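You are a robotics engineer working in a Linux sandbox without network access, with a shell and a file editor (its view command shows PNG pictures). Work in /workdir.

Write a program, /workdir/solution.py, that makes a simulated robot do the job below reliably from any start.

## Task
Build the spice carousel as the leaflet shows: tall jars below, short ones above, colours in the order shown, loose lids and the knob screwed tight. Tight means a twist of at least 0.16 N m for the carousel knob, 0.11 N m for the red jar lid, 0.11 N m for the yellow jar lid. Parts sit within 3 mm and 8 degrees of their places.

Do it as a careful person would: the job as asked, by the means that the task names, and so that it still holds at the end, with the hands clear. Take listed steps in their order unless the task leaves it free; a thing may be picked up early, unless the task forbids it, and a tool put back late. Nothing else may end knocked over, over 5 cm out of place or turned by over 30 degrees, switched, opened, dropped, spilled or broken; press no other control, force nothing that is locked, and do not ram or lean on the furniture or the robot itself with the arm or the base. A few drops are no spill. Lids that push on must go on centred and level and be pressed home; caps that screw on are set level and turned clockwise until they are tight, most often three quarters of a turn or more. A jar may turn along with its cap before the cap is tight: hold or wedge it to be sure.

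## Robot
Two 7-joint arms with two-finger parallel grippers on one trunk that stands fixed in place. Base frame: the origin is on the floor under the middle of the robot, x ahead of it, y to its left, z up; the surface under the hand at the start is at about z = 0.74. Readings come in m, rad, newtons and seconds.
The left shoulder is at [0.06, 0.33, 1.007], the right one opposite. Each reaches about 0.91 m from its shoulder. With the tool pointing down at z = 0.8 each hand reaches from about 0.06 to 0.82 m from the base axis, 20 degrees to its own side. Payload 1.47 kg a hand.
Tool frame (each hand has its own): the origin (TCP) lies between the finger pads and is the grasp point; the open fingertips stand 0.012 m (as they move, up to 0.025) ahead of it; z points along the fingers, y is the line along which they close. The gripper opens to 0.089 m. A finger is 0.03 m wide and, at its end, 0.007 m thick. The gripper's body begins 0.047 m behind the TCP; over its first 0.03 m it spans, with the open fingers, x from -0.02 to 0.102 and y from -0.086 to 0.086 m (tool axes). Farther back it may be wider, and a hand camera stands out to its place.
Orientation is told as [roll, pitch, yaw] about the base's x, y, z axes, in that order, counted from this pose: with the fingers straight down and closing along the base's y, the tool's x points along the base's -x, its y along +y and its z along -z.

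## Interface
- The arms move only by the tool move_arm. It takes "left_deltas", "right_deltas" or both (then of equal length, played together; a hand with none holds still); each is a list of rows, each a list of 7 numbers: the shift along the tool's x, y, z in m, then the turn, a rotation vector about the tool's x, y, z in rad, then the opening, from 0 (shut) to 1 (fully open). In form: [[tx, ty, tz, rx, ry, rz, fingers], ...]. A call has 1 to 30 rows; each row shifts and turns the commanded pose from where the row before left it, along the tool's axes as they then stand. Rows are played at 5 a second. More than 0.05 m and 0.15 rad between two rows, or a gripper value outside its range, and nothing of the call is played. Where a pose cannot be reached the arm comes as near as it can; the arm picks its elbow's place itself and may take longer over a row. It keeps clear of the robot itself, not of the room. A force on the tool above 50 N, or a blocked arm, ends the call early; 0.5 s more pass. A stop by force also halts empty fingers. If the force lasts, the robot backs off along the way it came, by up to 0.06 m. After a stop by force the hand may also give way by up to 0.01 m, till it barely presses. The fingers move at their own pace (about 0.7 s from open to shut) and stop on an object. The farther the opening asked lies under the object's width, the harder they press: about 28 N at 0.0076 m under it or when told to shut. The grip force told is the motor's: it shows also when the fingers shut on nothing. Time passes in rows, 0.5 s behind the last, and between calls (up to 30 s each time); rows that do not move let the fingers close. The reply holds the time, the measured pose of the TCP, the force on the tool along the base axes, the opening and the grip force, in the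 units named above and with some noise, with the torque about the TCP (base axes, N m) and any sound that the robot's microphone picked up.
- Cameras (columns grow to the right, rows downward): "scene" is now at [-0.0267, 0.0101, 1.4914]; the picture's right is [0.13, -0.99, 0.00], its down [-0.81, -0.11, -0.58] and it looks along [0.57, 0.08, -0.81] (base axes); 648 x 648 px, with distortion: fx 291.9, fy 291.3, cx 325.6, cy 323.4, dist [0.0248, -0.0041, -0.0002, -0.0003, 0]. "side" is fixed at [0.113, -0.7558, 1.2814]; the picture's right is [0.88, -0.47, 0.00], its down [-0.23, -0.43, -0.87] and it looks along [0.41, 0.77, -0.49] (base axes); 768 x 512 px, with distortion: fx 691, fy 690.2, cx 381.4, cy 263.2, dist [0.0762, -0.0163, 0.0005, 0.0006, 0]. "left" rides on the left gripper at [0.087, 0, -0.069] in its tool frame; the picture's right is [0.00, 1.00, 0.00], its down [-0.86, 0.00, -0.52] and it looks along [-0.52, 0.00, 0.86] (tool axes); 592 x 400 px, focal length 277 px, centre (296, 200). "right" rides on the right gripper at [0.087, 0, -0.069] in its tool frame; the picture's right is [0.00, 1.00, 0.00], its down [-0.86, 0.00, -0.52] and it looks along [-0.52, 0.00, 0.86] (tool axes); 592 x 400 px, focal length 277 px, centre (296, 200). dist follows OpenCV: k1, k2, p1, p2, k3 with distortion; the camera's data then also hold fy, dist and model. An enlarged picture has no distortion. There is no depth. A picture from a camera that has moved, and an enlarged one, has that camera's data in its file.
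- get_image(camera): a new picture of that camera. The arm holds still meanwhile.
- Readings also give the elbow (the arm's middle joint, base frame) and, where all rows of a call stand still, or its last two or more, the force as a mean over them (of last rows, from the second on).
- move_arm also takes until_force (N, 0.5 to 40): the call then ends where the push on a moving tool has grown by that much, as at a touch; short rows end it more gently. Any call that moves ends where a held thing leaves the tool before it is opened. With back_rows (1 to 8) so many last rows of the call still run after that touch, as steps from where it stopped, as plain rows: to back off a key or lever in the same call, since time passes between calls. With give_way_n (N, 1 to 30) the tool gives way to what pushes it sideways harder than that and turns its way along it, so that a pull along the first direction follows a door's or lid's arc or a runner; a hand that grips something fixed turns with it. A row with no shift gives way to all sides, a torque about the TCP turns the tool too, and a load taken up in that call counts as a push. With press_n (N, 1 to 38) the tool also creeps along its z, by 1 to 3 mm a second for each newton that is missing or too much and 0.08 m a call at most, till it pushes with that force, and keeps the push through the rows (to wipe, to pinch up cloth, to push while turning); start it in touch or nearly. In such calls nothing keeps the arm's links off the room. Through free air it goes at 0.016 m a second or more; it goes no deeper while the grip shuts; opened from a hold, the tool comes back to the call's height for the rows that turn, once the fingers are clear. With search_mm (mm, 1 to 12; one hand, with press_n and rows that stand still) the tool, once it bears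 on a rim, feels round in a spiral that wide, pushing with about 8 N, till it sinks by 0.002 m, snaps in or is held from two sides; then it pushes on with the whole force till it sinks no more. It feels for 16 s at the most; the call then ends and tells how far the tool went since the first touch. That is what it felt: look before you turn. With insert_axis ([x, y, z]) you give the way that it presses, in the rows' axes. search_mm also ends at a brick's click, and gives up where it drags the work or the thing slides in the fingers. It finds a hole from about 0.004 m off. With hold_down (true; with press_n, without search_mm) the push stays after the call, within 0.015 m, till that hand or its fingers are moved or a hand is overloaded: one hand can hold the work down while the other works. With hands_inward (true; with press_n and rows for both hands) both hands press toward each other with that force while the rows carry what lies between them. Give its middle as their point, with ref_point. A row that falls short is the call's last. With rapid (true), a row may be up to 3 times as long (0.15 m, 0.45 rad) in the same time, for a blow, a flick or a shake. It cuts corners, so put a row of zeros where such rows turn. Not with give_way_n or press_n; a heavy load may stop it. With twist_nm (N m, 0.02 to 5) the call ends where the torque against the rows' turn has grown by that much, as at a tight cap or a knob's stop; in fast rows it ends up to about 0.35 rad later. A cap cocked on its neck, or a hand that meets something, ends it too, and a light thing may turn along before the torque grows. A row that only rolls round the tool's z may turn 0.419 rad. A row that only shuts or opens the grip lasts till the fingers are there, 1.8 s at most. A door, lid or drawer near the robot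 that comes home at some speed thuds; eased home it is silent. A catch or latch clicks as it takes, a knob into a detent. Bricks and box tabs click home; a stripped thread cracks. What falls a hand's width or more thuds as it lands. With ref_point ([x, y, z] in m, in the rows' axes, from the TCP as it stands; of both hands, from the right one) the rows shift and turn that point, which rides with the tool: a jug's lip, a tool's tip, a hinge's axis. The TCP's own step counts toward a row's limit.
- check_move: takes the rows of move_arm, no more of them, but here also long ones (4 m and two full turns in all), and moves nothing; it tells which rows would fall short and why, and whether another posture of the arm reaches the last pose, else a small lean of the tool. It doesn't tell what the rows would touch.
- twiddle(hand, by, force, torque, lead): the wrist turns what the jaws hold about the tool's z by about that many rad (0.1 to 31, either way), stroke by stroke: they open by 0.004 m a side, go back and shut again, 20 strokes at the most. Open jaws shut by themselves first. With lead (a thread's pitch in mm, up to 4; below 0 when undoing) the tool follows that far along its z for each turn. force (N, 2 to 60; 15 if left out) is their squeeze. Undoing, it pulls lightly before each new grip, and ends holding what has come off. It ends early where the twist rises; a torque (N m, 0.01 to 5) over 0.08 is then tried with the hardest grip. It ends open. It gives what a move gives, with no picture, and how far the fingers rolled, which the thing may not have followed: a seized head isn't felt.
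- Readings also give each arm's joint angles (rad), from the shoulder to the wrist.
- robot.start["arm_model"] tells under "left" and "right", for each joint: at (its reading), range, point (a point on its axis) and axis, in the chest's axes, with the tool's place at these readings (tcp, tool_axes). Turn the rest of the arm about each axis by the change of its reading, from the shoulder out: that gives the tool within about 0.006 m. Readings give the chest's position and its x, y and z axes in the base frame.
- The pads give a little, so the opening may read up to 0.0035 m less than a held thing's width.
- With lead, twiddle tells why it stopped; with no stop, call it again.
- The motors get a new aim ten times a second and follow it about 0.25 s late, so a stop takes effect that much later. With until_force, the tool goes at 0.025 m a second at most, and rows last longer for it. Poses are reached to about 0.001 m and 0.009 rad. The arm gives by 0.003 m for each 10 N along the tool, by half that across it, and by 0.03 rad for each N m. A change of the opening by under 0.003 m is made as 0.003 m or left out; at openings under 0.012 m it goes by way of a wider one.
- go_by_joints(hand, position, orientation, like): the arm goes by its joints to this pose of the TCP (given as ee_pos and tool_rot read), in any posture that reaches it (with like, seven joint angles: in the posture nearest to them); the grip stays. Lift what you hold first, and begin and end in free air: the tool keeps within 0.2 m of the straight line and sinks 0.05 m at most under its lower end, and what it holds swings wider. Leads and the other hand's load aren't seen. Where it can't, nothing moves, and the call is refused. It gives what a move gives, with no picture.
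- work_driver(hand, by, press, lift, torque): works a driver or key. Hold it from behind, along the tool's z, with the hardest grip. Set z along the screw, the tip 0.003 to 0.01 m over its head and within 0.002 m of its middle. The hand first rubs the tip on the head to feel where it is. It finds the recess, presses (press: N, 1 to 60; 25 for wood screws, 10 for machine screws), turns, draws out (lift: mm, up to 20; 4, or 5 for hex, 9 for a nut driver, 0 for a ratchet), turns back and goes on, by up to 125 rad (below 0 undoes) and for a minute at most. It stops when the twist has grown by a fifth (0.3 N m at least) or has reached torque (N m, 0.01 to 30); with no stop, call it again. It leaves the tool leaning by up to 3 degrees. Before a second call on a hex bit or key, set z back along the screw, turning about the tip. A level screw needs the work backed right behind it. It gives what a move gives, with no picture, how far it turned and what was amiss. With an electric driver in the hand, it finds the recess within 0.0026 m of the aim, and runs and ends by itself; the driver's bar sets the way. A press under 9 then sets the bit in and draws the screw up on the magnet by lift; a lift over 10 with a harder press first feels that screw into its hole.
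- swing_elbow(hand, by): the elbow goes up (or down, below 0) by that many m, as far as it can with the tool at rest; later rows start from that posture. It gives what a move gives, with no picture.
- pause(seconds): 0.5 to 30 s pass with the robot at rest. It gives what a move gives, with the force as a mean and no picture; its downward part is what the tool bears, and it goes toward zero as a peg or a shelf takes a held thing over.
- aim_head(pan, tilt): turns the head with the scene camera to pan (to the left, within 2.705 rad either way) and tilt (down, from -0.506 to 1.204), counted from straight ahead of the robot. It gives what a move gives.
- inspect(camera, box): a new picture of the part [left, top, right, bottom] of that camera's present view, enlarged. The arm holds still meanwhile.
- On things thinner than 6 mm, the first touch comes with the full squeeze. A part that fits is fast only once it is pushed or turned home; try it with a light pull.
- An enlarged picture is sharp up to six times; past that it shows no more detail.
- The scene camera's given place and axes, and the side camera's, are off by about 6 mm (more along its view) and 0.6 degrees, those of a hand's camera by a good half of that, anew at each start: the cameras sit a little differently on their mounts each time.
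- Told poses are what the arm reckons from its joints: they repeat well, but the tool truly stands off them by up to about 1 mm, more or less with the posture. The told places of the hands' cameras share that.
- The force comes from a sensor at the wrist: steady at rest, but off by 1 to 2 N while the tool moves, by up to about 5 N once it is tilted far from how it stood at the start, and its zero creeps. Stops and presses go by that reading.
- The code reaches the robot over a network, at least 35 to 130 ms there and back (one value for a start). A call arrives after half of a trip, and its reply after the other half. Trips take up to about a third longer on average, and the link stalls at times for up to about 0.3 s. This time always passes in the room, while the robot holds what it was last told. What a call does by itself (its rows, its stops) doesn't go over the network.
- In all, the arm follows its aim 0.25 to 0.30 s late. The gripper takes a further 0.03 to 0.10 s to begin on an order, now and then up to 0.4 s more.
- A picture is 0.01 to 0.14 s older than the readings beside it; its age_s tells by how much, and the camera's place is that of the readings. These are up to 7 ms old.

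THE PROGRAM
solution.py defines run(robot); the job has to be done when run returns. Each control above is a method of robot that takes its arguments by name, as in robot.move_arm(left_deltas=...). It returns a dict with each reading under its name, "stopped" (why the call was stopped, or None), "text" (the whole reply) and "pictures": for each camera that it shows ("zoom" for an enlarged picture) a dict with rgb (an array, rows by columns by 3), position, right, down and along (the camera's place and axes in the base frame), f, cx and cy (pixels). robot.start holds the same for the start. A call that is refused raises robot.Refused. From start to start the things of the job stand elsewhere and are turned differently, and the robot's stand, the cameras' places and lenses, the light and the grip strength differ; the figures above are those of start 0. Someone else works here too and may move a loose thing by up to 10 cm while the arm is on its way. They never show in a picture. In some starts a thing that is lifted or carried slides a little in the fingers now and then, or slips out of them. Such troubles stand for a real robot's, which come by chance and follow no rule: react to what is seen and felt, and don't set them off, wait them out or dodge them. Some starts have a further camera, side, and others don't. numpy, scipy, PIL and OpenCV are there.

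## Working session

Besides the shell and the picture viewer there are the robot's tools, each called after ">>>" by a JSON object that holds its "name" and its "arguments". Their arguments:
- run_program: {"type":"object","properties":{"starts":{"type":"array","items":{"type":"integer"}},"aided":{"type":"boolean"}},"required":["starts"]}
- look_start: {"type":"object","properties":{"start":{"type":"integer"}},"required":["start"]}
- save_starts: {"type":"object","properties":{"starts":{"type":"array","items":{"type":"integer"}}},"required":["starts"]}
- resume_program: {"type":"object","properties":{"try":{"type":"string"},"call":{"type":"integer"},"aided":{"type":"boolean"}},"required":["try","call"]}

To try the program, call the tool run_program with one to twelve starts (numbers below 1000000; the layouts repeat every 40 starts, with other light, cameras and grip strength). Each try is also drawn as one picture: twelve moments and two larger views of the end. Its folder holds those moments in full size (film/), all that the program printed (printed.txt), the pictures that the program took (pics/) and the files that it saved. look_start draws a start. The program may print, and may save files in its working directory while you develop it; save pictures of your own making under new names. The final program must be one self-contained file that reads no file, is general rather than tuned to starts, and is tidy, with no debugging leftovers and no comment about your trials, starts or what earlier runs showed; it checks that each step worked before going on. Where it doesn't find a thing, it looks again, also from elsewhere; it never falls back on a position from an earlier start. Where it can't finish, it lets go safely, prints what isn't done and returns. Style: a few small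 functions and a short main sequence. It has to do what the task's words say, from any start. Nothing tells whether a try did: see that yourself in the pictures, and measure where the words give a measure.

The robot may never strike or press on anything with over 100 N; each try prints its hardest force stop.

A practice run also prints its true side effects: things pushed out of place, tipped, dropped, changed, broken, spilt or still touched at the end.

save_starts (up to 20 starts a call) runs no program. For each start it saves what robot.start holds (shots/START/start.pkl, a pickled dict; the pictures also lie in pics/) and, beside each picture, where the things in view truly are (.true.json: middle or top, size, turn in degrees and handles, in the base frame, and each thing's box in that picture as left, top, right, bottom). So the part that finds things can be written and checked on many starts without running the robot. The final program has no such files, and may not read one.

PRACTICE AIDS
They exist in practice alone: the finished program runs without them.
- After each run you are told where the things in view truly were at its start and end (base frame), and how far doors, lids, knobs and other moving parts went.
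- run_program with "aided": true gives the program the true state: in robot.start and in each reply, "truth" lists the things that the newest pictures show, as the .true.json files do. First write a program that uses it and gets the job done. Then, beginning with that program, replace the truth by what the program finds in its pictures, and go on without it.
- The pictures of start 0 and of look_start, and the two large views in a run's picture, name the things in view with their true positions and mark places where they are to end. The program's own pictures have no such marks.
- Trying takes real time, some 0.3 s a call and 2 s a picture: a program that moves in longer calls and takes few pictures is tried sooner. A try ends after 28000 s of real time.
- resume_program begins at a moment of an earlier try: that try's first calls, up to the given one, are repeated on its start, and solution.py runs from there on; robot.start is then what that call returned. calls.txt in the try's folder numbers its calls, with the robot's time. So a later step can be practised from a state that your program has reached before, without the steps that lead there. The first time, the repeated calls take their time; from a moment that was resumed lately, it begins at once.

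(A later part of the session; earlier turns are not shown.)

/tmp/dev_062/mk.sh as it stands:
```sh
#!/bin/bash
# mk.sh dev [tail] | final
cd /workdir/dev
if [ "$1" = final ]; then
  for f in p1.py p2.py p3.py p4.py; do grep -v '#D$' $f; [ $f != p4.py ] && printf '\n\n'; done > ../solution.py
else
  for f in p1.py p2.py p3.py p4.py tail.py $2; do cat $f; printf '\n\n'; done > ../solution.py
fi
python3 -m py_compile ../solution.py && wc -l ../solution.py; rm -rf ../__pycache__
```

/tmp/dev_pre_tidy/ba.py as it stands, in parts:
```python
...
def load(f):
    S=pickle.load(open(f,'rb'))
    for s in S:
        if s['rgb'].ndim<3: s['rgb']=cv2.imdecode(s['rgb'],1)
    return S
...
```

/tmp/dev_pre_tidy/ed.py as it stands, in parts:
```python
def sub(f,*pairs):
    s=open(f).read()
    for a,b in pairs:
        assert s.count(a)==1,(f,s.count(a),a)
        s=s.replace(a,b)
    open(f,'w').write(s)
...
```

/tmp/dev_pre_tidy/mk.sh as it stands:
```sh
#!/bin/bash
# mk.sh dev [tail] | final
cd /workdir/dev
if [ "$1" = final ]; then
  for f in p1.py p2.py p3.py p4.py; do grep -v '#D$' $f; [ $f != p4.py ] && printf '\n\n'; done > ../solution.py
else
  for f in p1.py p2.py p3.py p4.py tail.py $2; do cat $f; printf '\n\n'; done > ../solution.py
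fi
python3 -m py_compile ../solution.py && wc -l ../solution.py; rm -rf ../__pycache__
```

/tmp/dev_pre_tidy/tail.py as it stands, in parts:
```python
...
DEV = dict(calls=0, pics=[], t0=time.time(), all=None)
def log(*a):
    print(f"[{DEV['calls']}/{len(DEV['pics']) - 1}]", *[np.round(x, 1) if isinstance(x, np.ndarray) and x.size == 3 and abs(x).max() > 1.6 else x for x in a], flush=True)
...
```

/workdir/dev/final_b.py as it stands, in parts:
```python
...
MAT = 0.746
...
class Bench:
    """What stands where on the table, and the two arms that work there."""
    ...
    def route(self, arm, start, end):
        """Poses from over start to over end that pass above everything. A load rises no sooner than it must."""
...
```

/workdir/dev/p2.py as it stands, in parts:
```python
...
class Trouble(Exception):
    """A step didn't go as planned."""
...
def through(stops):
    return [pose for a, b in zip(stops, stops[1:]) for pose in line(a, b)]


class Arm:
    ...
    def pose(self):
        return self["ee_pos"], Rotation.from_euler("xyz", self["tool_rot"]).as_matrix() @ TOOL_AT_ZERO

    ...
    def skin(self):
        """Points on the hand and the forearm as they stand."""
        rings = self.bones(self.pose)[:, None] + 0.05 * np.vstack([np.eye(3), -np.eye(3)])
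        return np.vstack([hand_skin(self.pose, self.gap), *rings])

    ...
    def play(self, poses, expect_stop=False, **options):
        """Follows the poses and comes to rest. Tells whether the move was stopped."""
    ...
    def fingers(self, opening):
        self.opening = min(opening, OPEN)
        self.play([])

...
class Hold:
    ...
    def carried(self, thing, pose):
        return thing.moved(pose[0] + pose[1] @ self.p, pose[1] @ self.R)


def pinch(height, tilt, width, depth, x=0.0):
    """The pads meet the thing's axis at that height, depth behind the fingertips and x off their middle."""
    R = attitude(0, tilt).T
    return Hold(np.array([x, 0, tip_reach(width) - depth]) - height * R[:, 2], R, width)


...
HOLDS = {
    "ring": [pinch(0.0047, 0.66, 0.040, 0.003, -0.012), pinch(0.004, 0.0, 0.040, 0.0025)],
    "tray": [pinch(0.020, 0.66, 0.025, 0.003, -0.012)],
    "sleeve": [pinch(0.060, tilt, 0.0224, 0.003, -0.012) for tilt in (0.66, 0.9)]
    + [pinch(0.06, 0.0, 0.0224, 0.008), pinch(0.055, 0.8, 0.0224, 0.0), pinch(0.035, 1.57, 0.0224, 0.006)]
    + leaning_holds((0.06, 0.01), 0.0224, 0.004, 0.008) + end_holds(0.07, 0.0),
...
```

```bash
cd /workdir/dev; cat p4.py
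```

```text
# ---------------------------------------------------------------- the job

ROD_TOP = 0.171
HEIGHTS = {"ring": 0.018, "lower tray": 0.026, "sleeve": 0.056, "upper tray": 0.126, "knob": 0.156}  # on the foot
THREADS = {"lid": (0.003, 0.003), "knob": (0.00125, 0.0075)}       # pitch, and depth from set on to seated
LEAST_TURN = {"lid": 6.15, "knob": 33.0}                           # what comes tight sooner isn't seated
TIGHT = 0.2
TRIES = 4


def sits_at(thing, place):
    return np.linalg.norm(thing.p - place) < 0.005 and thing.tilt < 0.15


def install(bench, thing, seat, fall=0.0):
    """Brings a part to its seat in the carousel, lets go, and checks that it sits there."""
    def place():
        return seat.ghost(thing).p - fall * UP, seat.base.R if thing.is_jar else thing.R

    if not sits_at(thing, place()[0]):
        release(bench, arm := bring(bench, thing, seat))
        views = [arm.look()]
        if thing.is_jar:
            check_carousel(bench, views)
        thing.place(*place())
        if thing.is_jar and not shows_jar(bench, thing, views, 0.72):
            raise Trouble(f"the {thing} isn't in its pocket")
        if abs(refit(bench, thing, views)) > 0.005 or not sits_at(thing, place()[0]):
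            raise Trouble(f"the {thing} doesn't sit in its place")
    thing.place(*place())
    bench.loose.remove(thing)
    bench.built.append(thing)


def thread_on(bench, part, height):
    """Puts a part on the rod. The ring slides down the last bit, since the rod leaves the hand no room there."""
    fall = 0.019 * (part.kind == "ring")
    seat = Seat(bench.foot, (height + fall) * UP, ROD_TOP - height - fall, holds=1 if part.kind == "ring" else 2)
    install(bench, part, seat, fall)


def make_room(bench):
    """Moves away the low parts that the carousel would hem in as it grows."""
    bulk = np.vstack([Shape.circle(bench.foot.p, 0.082, z)[0][::2] for z in np.arange(0.03, 0.19, 0.012)])
    for thing in [t for t in bench.loose if not t.kind.endswith(("tray", "tall")) and bench.tried[t] < 2]:
        near = bench.obstacles(fixed=[thing], points=[bulk])
        if not any(stances(arm, hold, thing, hold.width + 0.016, near) for hold in HOLDS[thing.kind] for arm in bench.arms):
            bench.tried[thing] += 1
            set_aside(bench, thing)


def pocket(tray, jar):
    return Seat(tray, POCKET_CIRCLE * level(COLOURS.index(jar.colour) * np.pi / 3) + 0.005 * UP, slack=0.0025)


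def ways_round(bench, tray, angle):
    """Ways to swing a jar, and with it the tray, by this angle."""
    near, around, found = bench.obstacles(), bench.obstacles(without=[tray, *tray.riders]), []
    for jar, arm in product(tray.riders, bench.arms):
        for hold in HOLDS[jar.kind][:4]:
            key = arm, hold, jar, round(3 * bearing(jar.p - tray.p))
            for start in stances(arm, hold, jar, hold.width + 0.009, near):
                poses = [swung(start.pose, tray.p, angle * t) for t in (1, 0.5)]
                cost, blockers = around.judge(arm, poses, hold.width)
                cost += start.cost + arm.strain(raised(poses[0], 0.05)) + 0.2 * arm.is_parked + 2 * bench.tried[key]
                found += [(cost, key, start.pose)] * int(cost < np.inf and not blockers + start.blockers)
    return sorted(found, key=lambda way: way[0])


def turn_tray(bench, tray, angle, within):
    """Turns a tray on the rod by swinging one of its jars round."""
    goal = bearing(tray.R[:, 0]) + angle
    for _ in range(9):
        rest = wrap(goal - bearing(tray.R[:, 0]))
        if abs(rest) < within:
            return
        steps = [rest / np.ceil(abs(rest) / most) for most in (1.35, 0.6)]
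        step, options = next(((s, options) for s in steps if (options := ways_round(bench, tray, s))), (0, []))
        if not options:
            break
        _, bench.plan, pose = options[0]
        arm, hold, jar, _ = bench.plan
        log("turn", round(step, 3), "by", jar, arm.name, HOLDS[jar.kind].index(hold))  #D
        check_carousel(bench, [hover(bench, arm, pose)], jar)
        path = [swung(pose, tray.p, step * t) for t in (0, 0.5, 1)]
        insist(arm.reaches([*path, raised(path[2], 0.05)]))
        straddle(arm, jar, hold.like(jar, pose), hold.width + 0.008)
        arm.grip(hold.width)
        arm.play(arc(arm.pose, tray.p, step + 0.015 * np.sign(step)))
        tray.place(tray.p, rot(step * UP) @ tray.R)
        release(bench, arm)
        check_carousel(bench, [arm.look()])
    raise Trouble("the tray doesn't turn as it should")


def turn_to_front(tray, point, side):
    """The turn that brings a point of the tray to face the shoulder on this side."""
    return wrap(bearing([0.06, 0.2 * np.sign(side), 0] - tray.p) - bearing(point - tray.p))


def cost_to_bring(bench, thing, seat):
    return min([way.cost for way in ways(bench, thing, seat)], default=np.inf)


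def add_jar(bench, tray, jars):
    """Stands the handiest of the jars in its pocket, and turns the tray first if no pocket is in easy reach."""
    def seated(jar):
        return sits_at(jar, pocket(tray, jar).ghost(jar).p)

    def turn(jar):
        return turn_to_front(tray, pocket(tray, jar).ghost(jar).p, jar.p[1])

    waiting = [jar for jar in jars if jar in bench.loose]
    if not tray.riders and not any(map(seated, waiting)):     # any pocket will do for the first
        sixths = round(turn(min(waiting, key=lambda jar: jar.tilt)) / (np.pi / 3))
        tray.place(tray.p, tray.R @ rot(sixths * np.pi / 3 * UP))
    costs = {jar: -1 if seated(jar) else cost_to_bring(bench, jar, pocket(tray, jar)) for jar in waiting}
    jar = min(waiting, key=costs.get)
    log("costs", *(f"{j.colour} {c:.2f}" for j, c in costs.items()))  #D
    if costs[jar] > 1.5 and tray.riders:
        jar = min(waiting, key=lambda jar: abs(turn(jar)))
        turn_tray(bench, tray, turn(jar), 0.4)
    install(bench, jar, pocket(tray, jar))
    tray.riders.append(jar)
    bench.placed.add(jar)


def put_back(bench):
    while bench.lost:
        add_jar(bench, bench.top, bench.lost)


def check_jars(bench):
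    """Looks whether all jars still stand in the top tray, and puts back those that don't."""
    count_jars(bench)
    if bench.lost:
        resurvey(bench)
        put_back(bench)


def set_lid(bench, tray, jar, lid):
    """Sets a lid level on its jar."""
    seat = Seat(jar, (jar.shape.height - 0.009) * UP, holds=4)
    if cost_to_bring(bench, lid, seat) > 1.0:
        turn_tray(bench, tray, turn_to_front(tray, jar.p, lid.p[1]), 0.4)
    release(bench, arm := bring(bench, lid, seat))
    lid.place(seat.ghost(lid).p, jar.R)
    view, others = arm.look(), [t for t in bench.built if t is not jar]
    shares = [fit([t.moved(t.p, t.R)], [view], BUILT_IN, others)[0] for t in (lid, jar)]
    log("   lid on?", np.round(np.array(shares) / bench.typical, 2))  #D
    if shares[0] < max(0.45 * bench.typical, shares[1]):
        raise Trouble(f"the lid doesn't sit on the {jar}")
    jar.kind = jar.kind.split()[-1]
    bench.loose.remove(lid)


def stroke_start(arm, thing, start, width):
    """Takes the open fingers round a lid or knob to where a stroke starts, as deep as it has gone by now."""
    pitch, depth = THREADS[thing.kind]
    arm.opening, pose = width + 0.005, raised(start, -np.clip(thing.turned / (2 * np.pi) * pitch, 0, depth))
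    arm.play([arm.pose] + arc(arm.pose, thing.p, wrap(heading_of(pose[1]) - heading_of(arm.pose[1])), step=0.14))
    arm.settle_at(pose, 0.0007)
    arm.opening = 0.0


def stroke(arm, thing, angle, step, width, **options):
    """Turns a lid or knob clockwise by an angle and lets go. Returns whether the twist stopped it, and that twist."""
    heading, lead = heading_of(arm.pose[1]), THREADS[thing.kind][0] / (2 * np.pi)
    stopped = arm.play([arm.pose] + arc(arm.pose, thing.p, -angle, -angle * lead, step), expect_stop=True, **options)
    arm.check_grip(width)
    thing.turned += wrap(heading - heading_of(arm.pose[1]))
    twist = arm.twist(thing.p)
    arm.fingers(width + 0.005)
    log("   stroke", round(thing.turned, 2), round(angle, 2), stopped, round(twist - arm.twist(thing.p), 3), arm["ft_force"], round(arm.pose[0][2], 4)) if stopped or abs(angle) < 0.26 or abs(twist - arm.twist(thing.p)) > 0.06 else 0  #D
    return stopped, twist - arm.twist(thing.p)


def screw(arm, thing, start, sweep, width):
    """Turns a lid or knob till it is tight: in whole strokes while it runs freely, then in short and slow ones."""
    pitch, depth = THREADS[thing.kind]
    lead, firm, snug = pitch / (2 * np.pi), 0, False
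    while firm < 2:
        if thing.turned * lead > depth + 0.004:
            thing.turned = 0.0
            raise Trouble(f"the {thing} doesn't come tight")
        stroke_start(arm, thing, start, width)
        angle, step, limit = (0.25, 0.03, 0.26) if snug else (sweep, 0.11, 0.14)
        stopped, twist = stroke(arm, thing, angle, step, width, twist_nm=limit)
        firm = (firm + (stopped or twist > TIGHT)) * snug
        snug = stopped or twist > 0.08
    log("tight after", round(thing.turned, 2))  #D
    if thing.turned < LEAST_TURN[thing.kind]:
        while thing.turned > -1:
            stroke_start(arm, thing, swung(start, thing.p, -sweep), width)
            stroke(arm, thing, -sweep, 0.08, width)
        thing.turned = 0.0
        raise Trouble(f"the {thing} stuck before it was seated")


def gather_crew(bench, tray, jar, lid):
    """Chooses how the two hands will work on a jar's lid, clears their room and turns the jar to them."""
    for _ in range(5):
        obstacles = bench.obstacles(without=[tray, *tray.riders])
        if not (options := crews(bench.arms, tray, jar, lid_on(jar, lid), obstacles, bench.tried)):
            break
        crew = options[0]
        log("crew", round(crew.cost, 2), crew.turner.name, "turn", round(crew.turn, 2), "hold", HOLDS["lid"].index(crew.hold), "sweep", round(crew.sweep, 2), *crew.blockers)  #D
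        if not crew.blockers:
            turn_tray(bench, tray, crew.turn, 0.06)
            return crew
        set_aside(bench, crew.blockers[0], None, [hand_skin(backed_off(crew.steady, d), OPEN) for d in (0, 0.05, 0.1)])
    raise Trouble(f"no way for two hands to work on the {jar}")


def lid_on(jar, lid):
    """The lid, placed level as it is set on the jar."""
    lid.place(jar.at(jar.shape.height - 0.0095), np.eye(3))
    return lid


def steady(bench, crew, jar):
    """Takes hold of a jar from the side, as it stands in its pocket."""
    jar.place(jar.middle - jar.shape.height / 2 * UP, np.eye(3))
    grip = min(STEADYING[jar.kind], key=lambda g: np.linalg.norm(g.R[:, 2] - crew.steady[1][2]))
    arm, pose = crew.holder, grip.like(jar, crew.steady)
    arm.opening = 0.06
    bench.approach(arm, backed_off(pose, 0.11))
    insist(arm.reaches([pose]))
    arm.settle_at(backed_off(pose, 0.05), 0.001)
    seen, across = jar.moved(jar.p, jar.R), pose[1][:, 1]
    share = fit([seen], [arm.look()], BUILT_IN, [t for t in bench.things if t is not jar])[0]
    log("   steady sees", round(share / bench.typical, 2), (seen.p - jar.p) * 1000, seen.R[:2, 2])  #D
    if share < 0.45 * bench.typical:
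        raise Trouble(f"the {jar} isn't where it should be")
    pose = shifted(pose, (seen.middle - jar.middle) @ across * across)
    arm.opening = 0.053
    arm.settle_at(backed_off(pose, 0.03), 0.0007)
    if arm.touch(pose):
        raise Trouble(f"the hand met something on its way to the {jar}")
    arm.settle_at(pose, 0.0007)
    if jar.kind == "short":                                   # only on the pocket's rim do the fingers clear the lid
        arm.fingers(0.046)
        if not arm.play(line(pose, raised(pose, -0.022), split=22), expect_stop=True, until_force=4):
            raise Trouble(f"the hand doesn't find the rim round the {jar}")
        arm.go(raised(arm.pose, 0.0012))                      # lets the tray come level again
        log("   rim", bool(arm.readings["stopped"]), round((arm.pose[0][2] - pose[0][2]) * 1000, 1), arm["ft_force"], arm.gap)  #D
    arm.grip(0.042)
    log("   steadied", arm.gap, arm["ft_force"], arm.pose[0])  #D


def screw_lid(bench, tray, jar, lid):
    """Screws a jar's lid tight, while the other hand holds the jar."""
    crew = gather_crew(bench, tray, jar, lid)
    turner, holder, bench.plan = crew.turner, crew.holder, crew.key
    bench.park(turner)
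    try:
        steady(bench, crew, jar)
        turner.opening = OPEN
        bench.approach(turner, bench.clear_above(turner, raised(crew.start, 0.04)))
        check_carousel(bench, [turner.look()], jar)
        start = crew.hold.like(lid_on(jar, lid), crew.start)
        insist(turner.reaches([start, swung(start, lid.p, -crew.sweep)]))
        straddle(turner, lid, start, 0.048)
        screw(turner, lid, start, crew.sweep, 0.043)
    finally:
        if not turner.is_parked:
            release(bench, turner)
            bench.park(turner)
        if np.linalg.norm(holder.pose[0] - jar.middle) < 0.08:
            holder.fingers(0.05)
            holder.go(backed_off(holder.pose, 0.11))
    check_carousel(bench, [holder.look()], jar)
    bench.park(holder)


def align(bench, lower, upper):
    """Turns the upper tray till each colour stands over its own."""
    for _ in range(5):
        bench.plan = arm = min(bench.arms, key=lambda arm: arm.is_parked + 2 * bench.tried[arm])
        view = face_carousel(bench, arm, 1.3, 0.16, 0.2)
        for tray in (lower, upper):
            refit(bench, tray, [view])
        offset = wrap(bearing(lower.R[:, 0]) - bearing(upper.R[:, 0]))
        log("offset", round(offset, 3))  #D
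        if abs(offset) < 0.025:
            return
        turn_tray(bench, upper, offset, 0.02)
    raise Trouble("the trays don't stay in line")


def set_knob(bench, knob):
    """Sets the knob on the rod and starts its thread."""
    arm = bring(bench, knob, Seat(bench.foot, (HEIGHTS["knob"] + 0.0075) * UP, 0.0075, holds=3))
    arm.play(arc(arm.pose, bench.foot.p, -0.3))
    release(bench, arm)
    bench.loose.remove(knob)
    bench.built.append(knob)


def screw_knob(bench, knob):
    """Screws the knob tight, in strokes as long as the arm allows."""
    obstacles, options = bench.obstacles(without=[knob]), []
    for key in product(bench.arms, HOLDS["knob"][:3]):
        arm, hold = key
        poses = [hold.tool(knob, spin) for spin in SPINS]
        costs = [obstacles.judge(arm, [raised(pose, h) for h in (0, -0.008)], 0.04)[0] + arm.strain(raised(pose, 0.04))
                 for pose in poses]
        cost, k, sweep = best_stroke(np.array(costs) / 8, (3, 6, 9, 11)[:max(4 - int(bench.tried[key]), 1)])
        options.append((cost + 0.02 * (arm.is_parked + bench.tried[key]), key, poses[k], sweep))
    cost, bench.plan, start, sweep = min(options, key=lambda option: option[0])
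    if cost == np.inf:
        raise Trouble("no way to turn the knob")
    arm, hold = bench.plan
    log("knob", arm.name, HOLDS["knob"].index(hold), sweep)  #D
    check_carousel(bench, [hover(bench, arm, start, 0.04)])
    knob.place(knob.p, np.eye(3))
    start = hold.like(knob, start)
    insist(arm.reaches([swung(start, knob.p, -sweep * t) for t in (0, 0.3, 0.6, 1, 0.6, 0.3, 0)]))
    straddle(arm, knob, start, hold.width + 0.01)
    screw(arm, knob, start, sweep, hold.width)
    release(bench, arm)


def let_go(bench):
    """Puts back what a hand still holds, and takes both hands out of the way."""
    for arm in sorted(bench.arms, key=lambda arm: arm.load is not None):
        if arm.load and arm.gap > arm.hold.width - 0.005:
            arm.go(bench.clear_above(arm, arm.pose))
            bench.travel(arm, raised(arm.origin, 0.03))
            arm.touch(arm.origin)
        if arm.load or not arm.is_parked:
            release(bench, arm)
        bench.park(arm)


def withdraw(bench):
    """Leaves the work with the hands clear."""
    for _ in range(TRIES):
        with suppress(Trouble, Replan):
            return let_go(bench)


def attempt(bench, step, *parts):
    """Does a step. If something goes wrong, it clears the hands, looks over the table and starts afresh."""
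    troubles, upset = 0, False
    for _ in range(6 * TRIES):
        try:
            if upset or any(arm.load for arm in bench.arms):
                let_go(bench)
            if upset:
                resurvey(bench)
            upset, bench.plan = False, None
            put_back(bench)
            step(bench, *parts)
            return True
        except Replan:
            log("Replan")  #D
            bench.tried[bench.plan] += 1
        except Trouble as trouble:
            print(f"Trouble: {trouble}")
            bench.tried[bench.plan] += 0.4
            troubles, upset, bench.plan = troubles + 1, True, None
            if troubles == TRIES:
                break
    return False


def kit():
    """The loose parts that the leaflet lists."""
    return ([Thing(kind, "wood") for kind in ("knob", "tray", "tray")] + [Thing("ring", "white"), Thing("sleeve", "white")]
            + [Thing("lid", colour) for colour in ("yellow", "red", "red")]
            + [Thing("open tall" if colour in ("red", "yellow") else "tall", colour) for colour in COLOURS]
            + [Thing("open short" if colour == "red" else "short", colour) for colour in COLOURS])


def leaflet_steps(bench):
    """The steps in the leaflet's order: each a name, a function and its parts."""
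    def parts(name):
        return sorted((t for t in bench.loose if name in str(t)), key=lambda t: -t.p[1])

    def lid_steps(name, tray, lid):
        jar, = parts(name)
        return [(f"{jar.colour} lid of the {name.split()[-1]} jar", step, tray, jar, lid) for step in (set_lid, screw_lid)]

    lower_tray, upper_tray = parts("tray")
    return [("glide ring", thread_on, *parts("ring"), HEIGHTS["ring"]),
            ("lower tray", make_room),
            ("lower tray", thread_on, lower_tray, HEIGHTS["lower tray"]),
            *[("tall jars", add_jar, lower_tray, parts("tall"))] * 6,
            *lid_steps("yellow open tall", lower_tray, *parts("yellow lid")),
            *lid_steps("red open tall", lower_tray, parts("red lid")[0]),
            ("tall jars", check_jars),
            ("sleeve", thread_on, *parts("sleeve"), HEIGHTS["sleeve"]),
            ("upper tray", thread_on, upper_tray, HEIGHTS["upper tray"]),
            *[("short jars", add_jar, upper_tray, parts("short"))] * 6,
            *lid_steps("red open short", upper_tray, parts("red lid")[1]),
            ("short jars", check_jars),
            ("colours over each other", align, lower_tray, upper_tray),
            ("knob", set_knob, *parts("knob")),
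            ("knob", screw_knob, *parts("knob")),
            ("last check of the colours", align, lower_tray, upper_tray)]


def run(robot):
    bench = Bench(robot, Thing("foot", "wood"), kit())
    try:
        survey(bench)
    except Trouble as trouble:
        return print(f"Not done: nothing is built, since {trouble}")
    steps = leaflet_steps(bench)
    while steps and attempt(bench, *steps[0][1:]):
        steps.pop(0)
    withdraw(bench)
    if steps:
        print("Not done:", ", ".join(dict.fromkeys(name for name, *_ in steps)))
```

```bash
cd /workdir/dev; cat tail.py; cat res.sh; cat ed.py; sed -n '/^def resting/,/^def leaflet_points/p' p1.py
```

```text
import pickle, time, base64, zlib
np.set_printoptions(suppress=True, linewidth=200, precision=4)
RESUME = None
STOP_AT = 99
DEV = dict(calls=0, pics=[], t0=time.time(), all=None)
def log(*a):
    print(f"[{DEV['calls']}/{len(DEV['pics']) - 1}]", *[np.round(x, 1) if isinstance(x, np.ndarray) and x.size == 3 and abs(x).max() > 1.6 else x for x in a], flush=True)
def note(arm, reply, swing=None):
    if swing is not None and (abs(arm['joint angles'] - arm.posture(swing)).max() > 0.9 or np.linalg.norm(arm.pose[0] - swing[0]) > 0.004): log('   swung', arm.name, arm['joint angles'].round(1), np.round(arm.posture(swing), 1), ((arm.pose[0] - swing[0]) * 1000).round())
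    extra = [l[:200] for l in reply['text'].split('\n') if not l.startswith(('clock', 'left_', 'right_', 'chest', 'head pan', 'left joints', 'right joints', 'stopped'))]
    extra = [l for l in extra if l.strip() and 'until_force' not in l and 'twist' not in l and 'stops so far' not in l]
    open('joints.txt', 'a').write(f"{DEV['calls']} " + ' '.join(f'{x:.3f}' for n in ('left', 'right') for k in ('joint angles', 'ee_pos', 'tool_rot', 'elbow') for x in reply[f'{n}_{k}']) + f" {arm.name == 'right':d} {int(any('other arm' in l for l in extra))}\n")
    extra = [l[l.find('(row'):] if 'out of reach' in l else l for l in extra]
    if extra: print('   !', DEV['calls'], arm.name, extra)
def keep(arm, view, picture):
    DEV['pics'].append((DEV['calls'], arm.name, view.tool_p, view.tool_R, view.gap, {k: picture[k] for k in ('f', 'cx', 'cy')}, arm.camera.mount.copy(), arm.camera.mat.copy()))
    pickle.dump(DEV['pics'], open('pics.pkl', 'wb'))
class Counted:
    def __init__(self, robot): self.r = robot; self.start = robot.start; self.Refused = robot.Refused
    def __getattr__(self, name):
        def call(**kw):
            DEV['calls'] += 1
            return getattr(self.r, name)(**kw)
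        return call
def dump(bench):
    A = DEV['all']
    return dict(calls=DEV['calls'], things=[(t.kind, t.colour, t.p.tolist(), t.R.tolist(), [A.index(r) for r in t.riders]) for t in A],
                loose=[A.index(t) for t in bench.loose], built=[A.index(t) for t in bench.built], typical=float(bench.typical),
                leaflet=bench.leaflet.tolist(), edge=float(bench.clutter[0, 1]), area=bench.area.tolist(), readings={k: v for k, v in bench.arms[0].readings.items() if k.startswith(('left_', 'right_'))},
                arms=[(a.camera.mount.tolist(), a.camera.mat.tolist(), a.opening) for a in bench.arms])
def restore(bench, S):
    A = DEV['all']
    for t, (kind, colour, p, R, riders) in zip(A, S['things']):
        t.kind, t.p, t.R, t.riders = kind, np.array(p), np.array(R), [A[i] for i in riders]
    bench.loose, bench.built, bench.typical = [A[i] for i in S['loose']], [A[i] for i in S['built']], S['typical']
    bench.placed = {t for t in bench.built if t.is_jar}
    bench.leaflet, bench.area = np.array(S['leaflet']), np.float32(S['area'])
    bench.clutter = np.mgrid[0.3:0.9:0.012, 0:0.25:0.012, 0:1].reshape(3, -1).T + [0, S['edge'], MAT + 0.04]
    bench.arms[0].readings.update(S['readings']); DEV['calls'] = S['calls']
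    for a, (m, c, o) in zip(bench.arms, S['arms']): a.camera.mount, a.camera.mat, a.opening = np.array(m), np.array(c), o
def begin(robot, S):
    bench = Bench(Counted(robot), Thing("foot", "wood"), kit()); DEV['all'] = bench.things
    if S: restore(bench, S['first'])
    else: survey(bench)
    first, steps = dump(bench), leaflet_steps(bench)
    if S: restore(bench, S)
    return bench, first, steps
def run(robot):
    import io, contextlib, traceback, sys
    class Tee:
        def __init__(s, o): s.o, s.t = o, []
        def write(s, x): s.t.append(x); open('log.txt', 'a').write(x)
        def flush(s): pass
    sys.stdout = tee = Tee(sys.stdout)
    i, end = -1, 'DONE'
    try:
        bench, first, steps = begin(robot, RESUME)
        for i, (name, *step) in enumerate(steps):
            if RESUME and i < RESUME['step'] or i >= STOP_AT: continue
            print(f"== {i} {name} call {DEV['calls']} clock {bench.arms[0].readings.get('clock')} real {time.time() - DEV['t0']:.0f}")
            pickle.dump(dict(dump(bench), step=i, first=first), open(f'state{i}.pkl', 'wb'))
            if not attempt(bench, *step):
                end = f'FAILED {i} {name}'; break
        withdraw(bench)
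        pickle.dump(dict(dump(bench), step=99, first=first), open('state99.pkl', 'wb'))
    except Exception:
        traceback.print_exc(file=sys.stdout); end = f'CRASH {i}'
    text = ''.join(tee.t); sys.stdout = tee.o
    end += f" troubles {text.count('Trouble:')} resurveys {text.count('resurvey')}"; print(end); open('log.txt', 'a').write(end + '\n')
#!/bin/bash
# res.sh RUNFOLDER STEP [STOP] : build a solution that resumes at this step
cd /workdir/dev
python3 - $1 $2 ${3:-99} <<'P' > resume_tail.py
import sys,pickle,base64,zlib,glob
f=glob.glob(f'/workdir/runs/{sys.argv[1]}/state{sys.argv[2]}.pkl')[0]; S=pickle.load(open(f,'rb'))
print(f"RESUME = pickle.loads(zlib.decompress(base64.b64decode({base64.b64encode(zlib.compress(pickle.dumps(S)))!r})))\nSTOP_AT = {sys.argv[3]}")
print(f, 'call',S['calls'],file=sys.stderr)
P
./mk.sh dev resume_tail.py
def sub(f,*pairs):
    s=open(f).read()
    for a,b in pairs:
        assert s.count(a)==1,(f,s.count(a),a)
        s=s.replace(a,b)
    open(f,'w').write(s)
def between(f,a,b,new):
    s=open(f).read(); i=s.index(a); j=s.index(b,i) if b else len(s)
    open(f,'w').write(s[:i]+new+s[j:])
def resting(thing, tilt, yaw, ground=MAT):
    """The thing, tilted towards yaw, with its lowest point on the ground."""
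    R = rot(yaw * UP) @ rot([0, tilt, 0])
    return thing.moved((ground - (thing.shape.skin @ R[2]).min()) * UP, R)


def postures(kind, toppled):
    if toppled:
        return [resting(Thing(kind), tilt, yaw, MAT - 0.002) for yaw in np.arange(24) * np.pi / 12
                for tilt in ((1.47,) if kind == "knob" else (1.57, 1.0, 0.3))]
    return [resting(Thing(kind), 0, yaw) for yaw in np.arange(8 if kind == "tray" else 1) * np.pi / 24]


def overlap(a, b):
    return any(t.holds(o.middle + 0.8 * (o.skin - o.middle)).any() for t, o in ((a, b), (b, a)))


def settle(thing, views, others, spans=(0.007, 0.004, 0.002, 0.001)):
    """Fits a loose thing, standing on the mat unless it plainly doesn't. Returns how well it is borne out."""
    free = thing.moved(thing.p, thing.R)
    share = fit([free], views, FREE, others, spans)[0]
    if free.tilt < 0.3:
        thing.p, thing.R = np.r_[free.at(free.shape.height)[:2], MAT], rot(bearing(free.R[:, 0]) * UP)
        standing = fit([thing], views, STANDING, others, spans[-3:])[0]
        if standing > share + (-0.06 if free.is_down else 0.08) or free.tilt < 0.05 and abs(free.p[2] - MAT) < 0.004:
            return standing
    thing.p, thing.R = free.p, free.R
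    return share


def variants(guess):
    """Other poses whose outline could be mistaken for this one's."""
    if guess.tilt < 0.5:
        top = guess.at(guess.shape.height)
        for other in (resting(guess, 0.22, k * np.pi / 3, MAT - 0.006) for k in range(6) if guess.is_jar):
            yield other.moved(other.p + (top - other.at(other.shape.height)) * [1, 1, 0], other.R)
        return
    yaw = bearing(guess.R[:, 2])
    for turn, tilt, shift in product((0, np.pi), {guess.tilt, 1.0}, (-0.008, 0.008)):
        other = resting(guess, tilt, yaw + turn, MAT - 0.004)
        yield other.moved(other.p + (guess.middle - other.middle) * [1, 1, 0] + shift * level(yaw), other.R)


def locate(guess, views, others, good):
    """The best fit near a guess, with its share. A share under good has similar poses tried too."""
    first = guess.moved(guess.p, guess.R)
    fits = [(settle(first, views, others), first)]
    if guess.is_down and (fits[0][0] < good or first.tilt > 0.05):
        fits += [(settle(v, views, others), v) for v in variants(guess if guess.tilt > 0.5 else first)]
    return max(fits, key=lambda f: f[0] + 0.04 * (f[1].tilt < 0.01))


def search(wanted, views, known, typical, leaflet=None):
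    """Gives the wanted things their places, standing or toppled. Returns those that weren't found."""
    stack, wanted, known = EdgeStack(views), list(wanted), list(known)

    def taken(guess):
        behind = leaflet is not None and guess.middle[0] > leaflet[0, 0] and guess.middle[1] < leaflet[:, 1].max()
        return behind or any(overlap(guess, t) for t in known)

    for kinds, ways in ((set(SHAPES) - {"knob"}, [False]), (SHAPES, [False, True])):
        found = []
        for kind, toppled in product({t.kind for t in wanted} & set(kinds), ways):
            colours = [t.colour for t in wanted if t.kind == kind]
            guesses = (g for g in stack.guesses(postures(kind, toppled), 300)
                       if not taken(g) and colour_of(g, views, known) in colours)
            for guess in islice(guesses, len(colours) + 1 + 4 * toppled):
                found.append(locate(guess, views, known, 0.9 * typical))
        for share, guess in sorted(found, key=lambda f: -f[0]):
            colour = colour_of(guess, views, known)
            match = [t for t in wanted if (t.kind, t.colour) == (guess.kind, colour)]
            if match and share > typical * (0.72 if len(ways) == 1 else 0.62) and not taken(guess):
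                match[0].p, match[0].R = guess.p, guess.R
                match[0].share = share  #D
                wanted.remove(match[0])
                known.append(match[0])
    return wanted


def calibrate(views, cameras):
    """Learns the cameras' mounts and the mat's colour from the plainest things in view."""
    for spans in ((0.012, 0.008, 0.005, 0.003), (0.006, 0.004, 0.002, 0.001)):
        stack = EdgeStack(views)
        things = [t for kind, count in (("foot", 1), ("tray", 2), ("tall", 3), ("short", 4), ("ring", 1))
                  for t in stack.guesses(postures(kind, False), count)]
        shares = fit(things, views, STANDING, things, spans, cameras)
    grid = np.mgrid[-0.2:0.1:0.01, -0.3:0.35:0.01, 0:1].reshape(3, -1).T + things[0].p
    for camera in cameras:
        camera.mat = np.median(np.vstack([v.sample(v.image, v.project(grid)[None])[0][v.shows(grid)]
                                          for v in views if v.camera is camera]), 0)
    return np.median(shares)


def leaflet_points(views, foot):
```

```bash
cd /workdir/dev; cat > e31.py <<'E'
from ed import *
sub('p2.py',('''    "tray": [pinch(0.020, 0.66, 0.025, 0.003, -0.012)],''','''    "tray": [pinch(0.020, tilt, 0.025, 0.003, -0.012) for tilt in (0.66, 0.9)],'''))
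E
python3 e31.py
cat > x_drop.py <<'E'
if FORCE_TRAY: HOLDS["tray"] = HOLDS["tray"][1:]
RNG = np.random.default_rng()
_travel = Bench.travel
DROPS = Counter()
def travel(self, arm, end, within=0.002):
    near = np.linalg.norm((end[0] - self.foot.p)[:2]) < 0.12
    if arm.load and arm.load.kind != "tray" and near and np.linalg.norm((end[0] - arm.pose[0])[:2]) > 0.06 and not DROPS[arm.load] and not DEV.get('upset') and RNG.random() < P_DROP:
        DROPS[arm.load] += 1
        stops = self.route(arm, arm.pose, end)
        path = through([arm.pose, stops[0], *stops])
        arm.play(path[:int(len(path) * RNG.uniform(0.3, 1)) + 1])
        held = arm.hold.carried(arm.load, arm.pose)
        log("DROP", arm.load, "r", round(float(np.linalg.norm((held.p - self.foot.p)[:2])), 3), "h", round(float(held.skin[:, 2].min() - MAT), 3))
        arm.fingers(arm.gap + 0.008); arm.fingers(0.0)
        raise Trouble("dropped on purpose")
    return _travel(self, arm, end, within)
Bench.travel = travel
E
(echo "FORCE_TRAY = True; P_DROP = 0.3"; cat x_drop.py) > x_now.py; ./mk.sh dev x_now.py
```

```text
1879 ../solution.py
```

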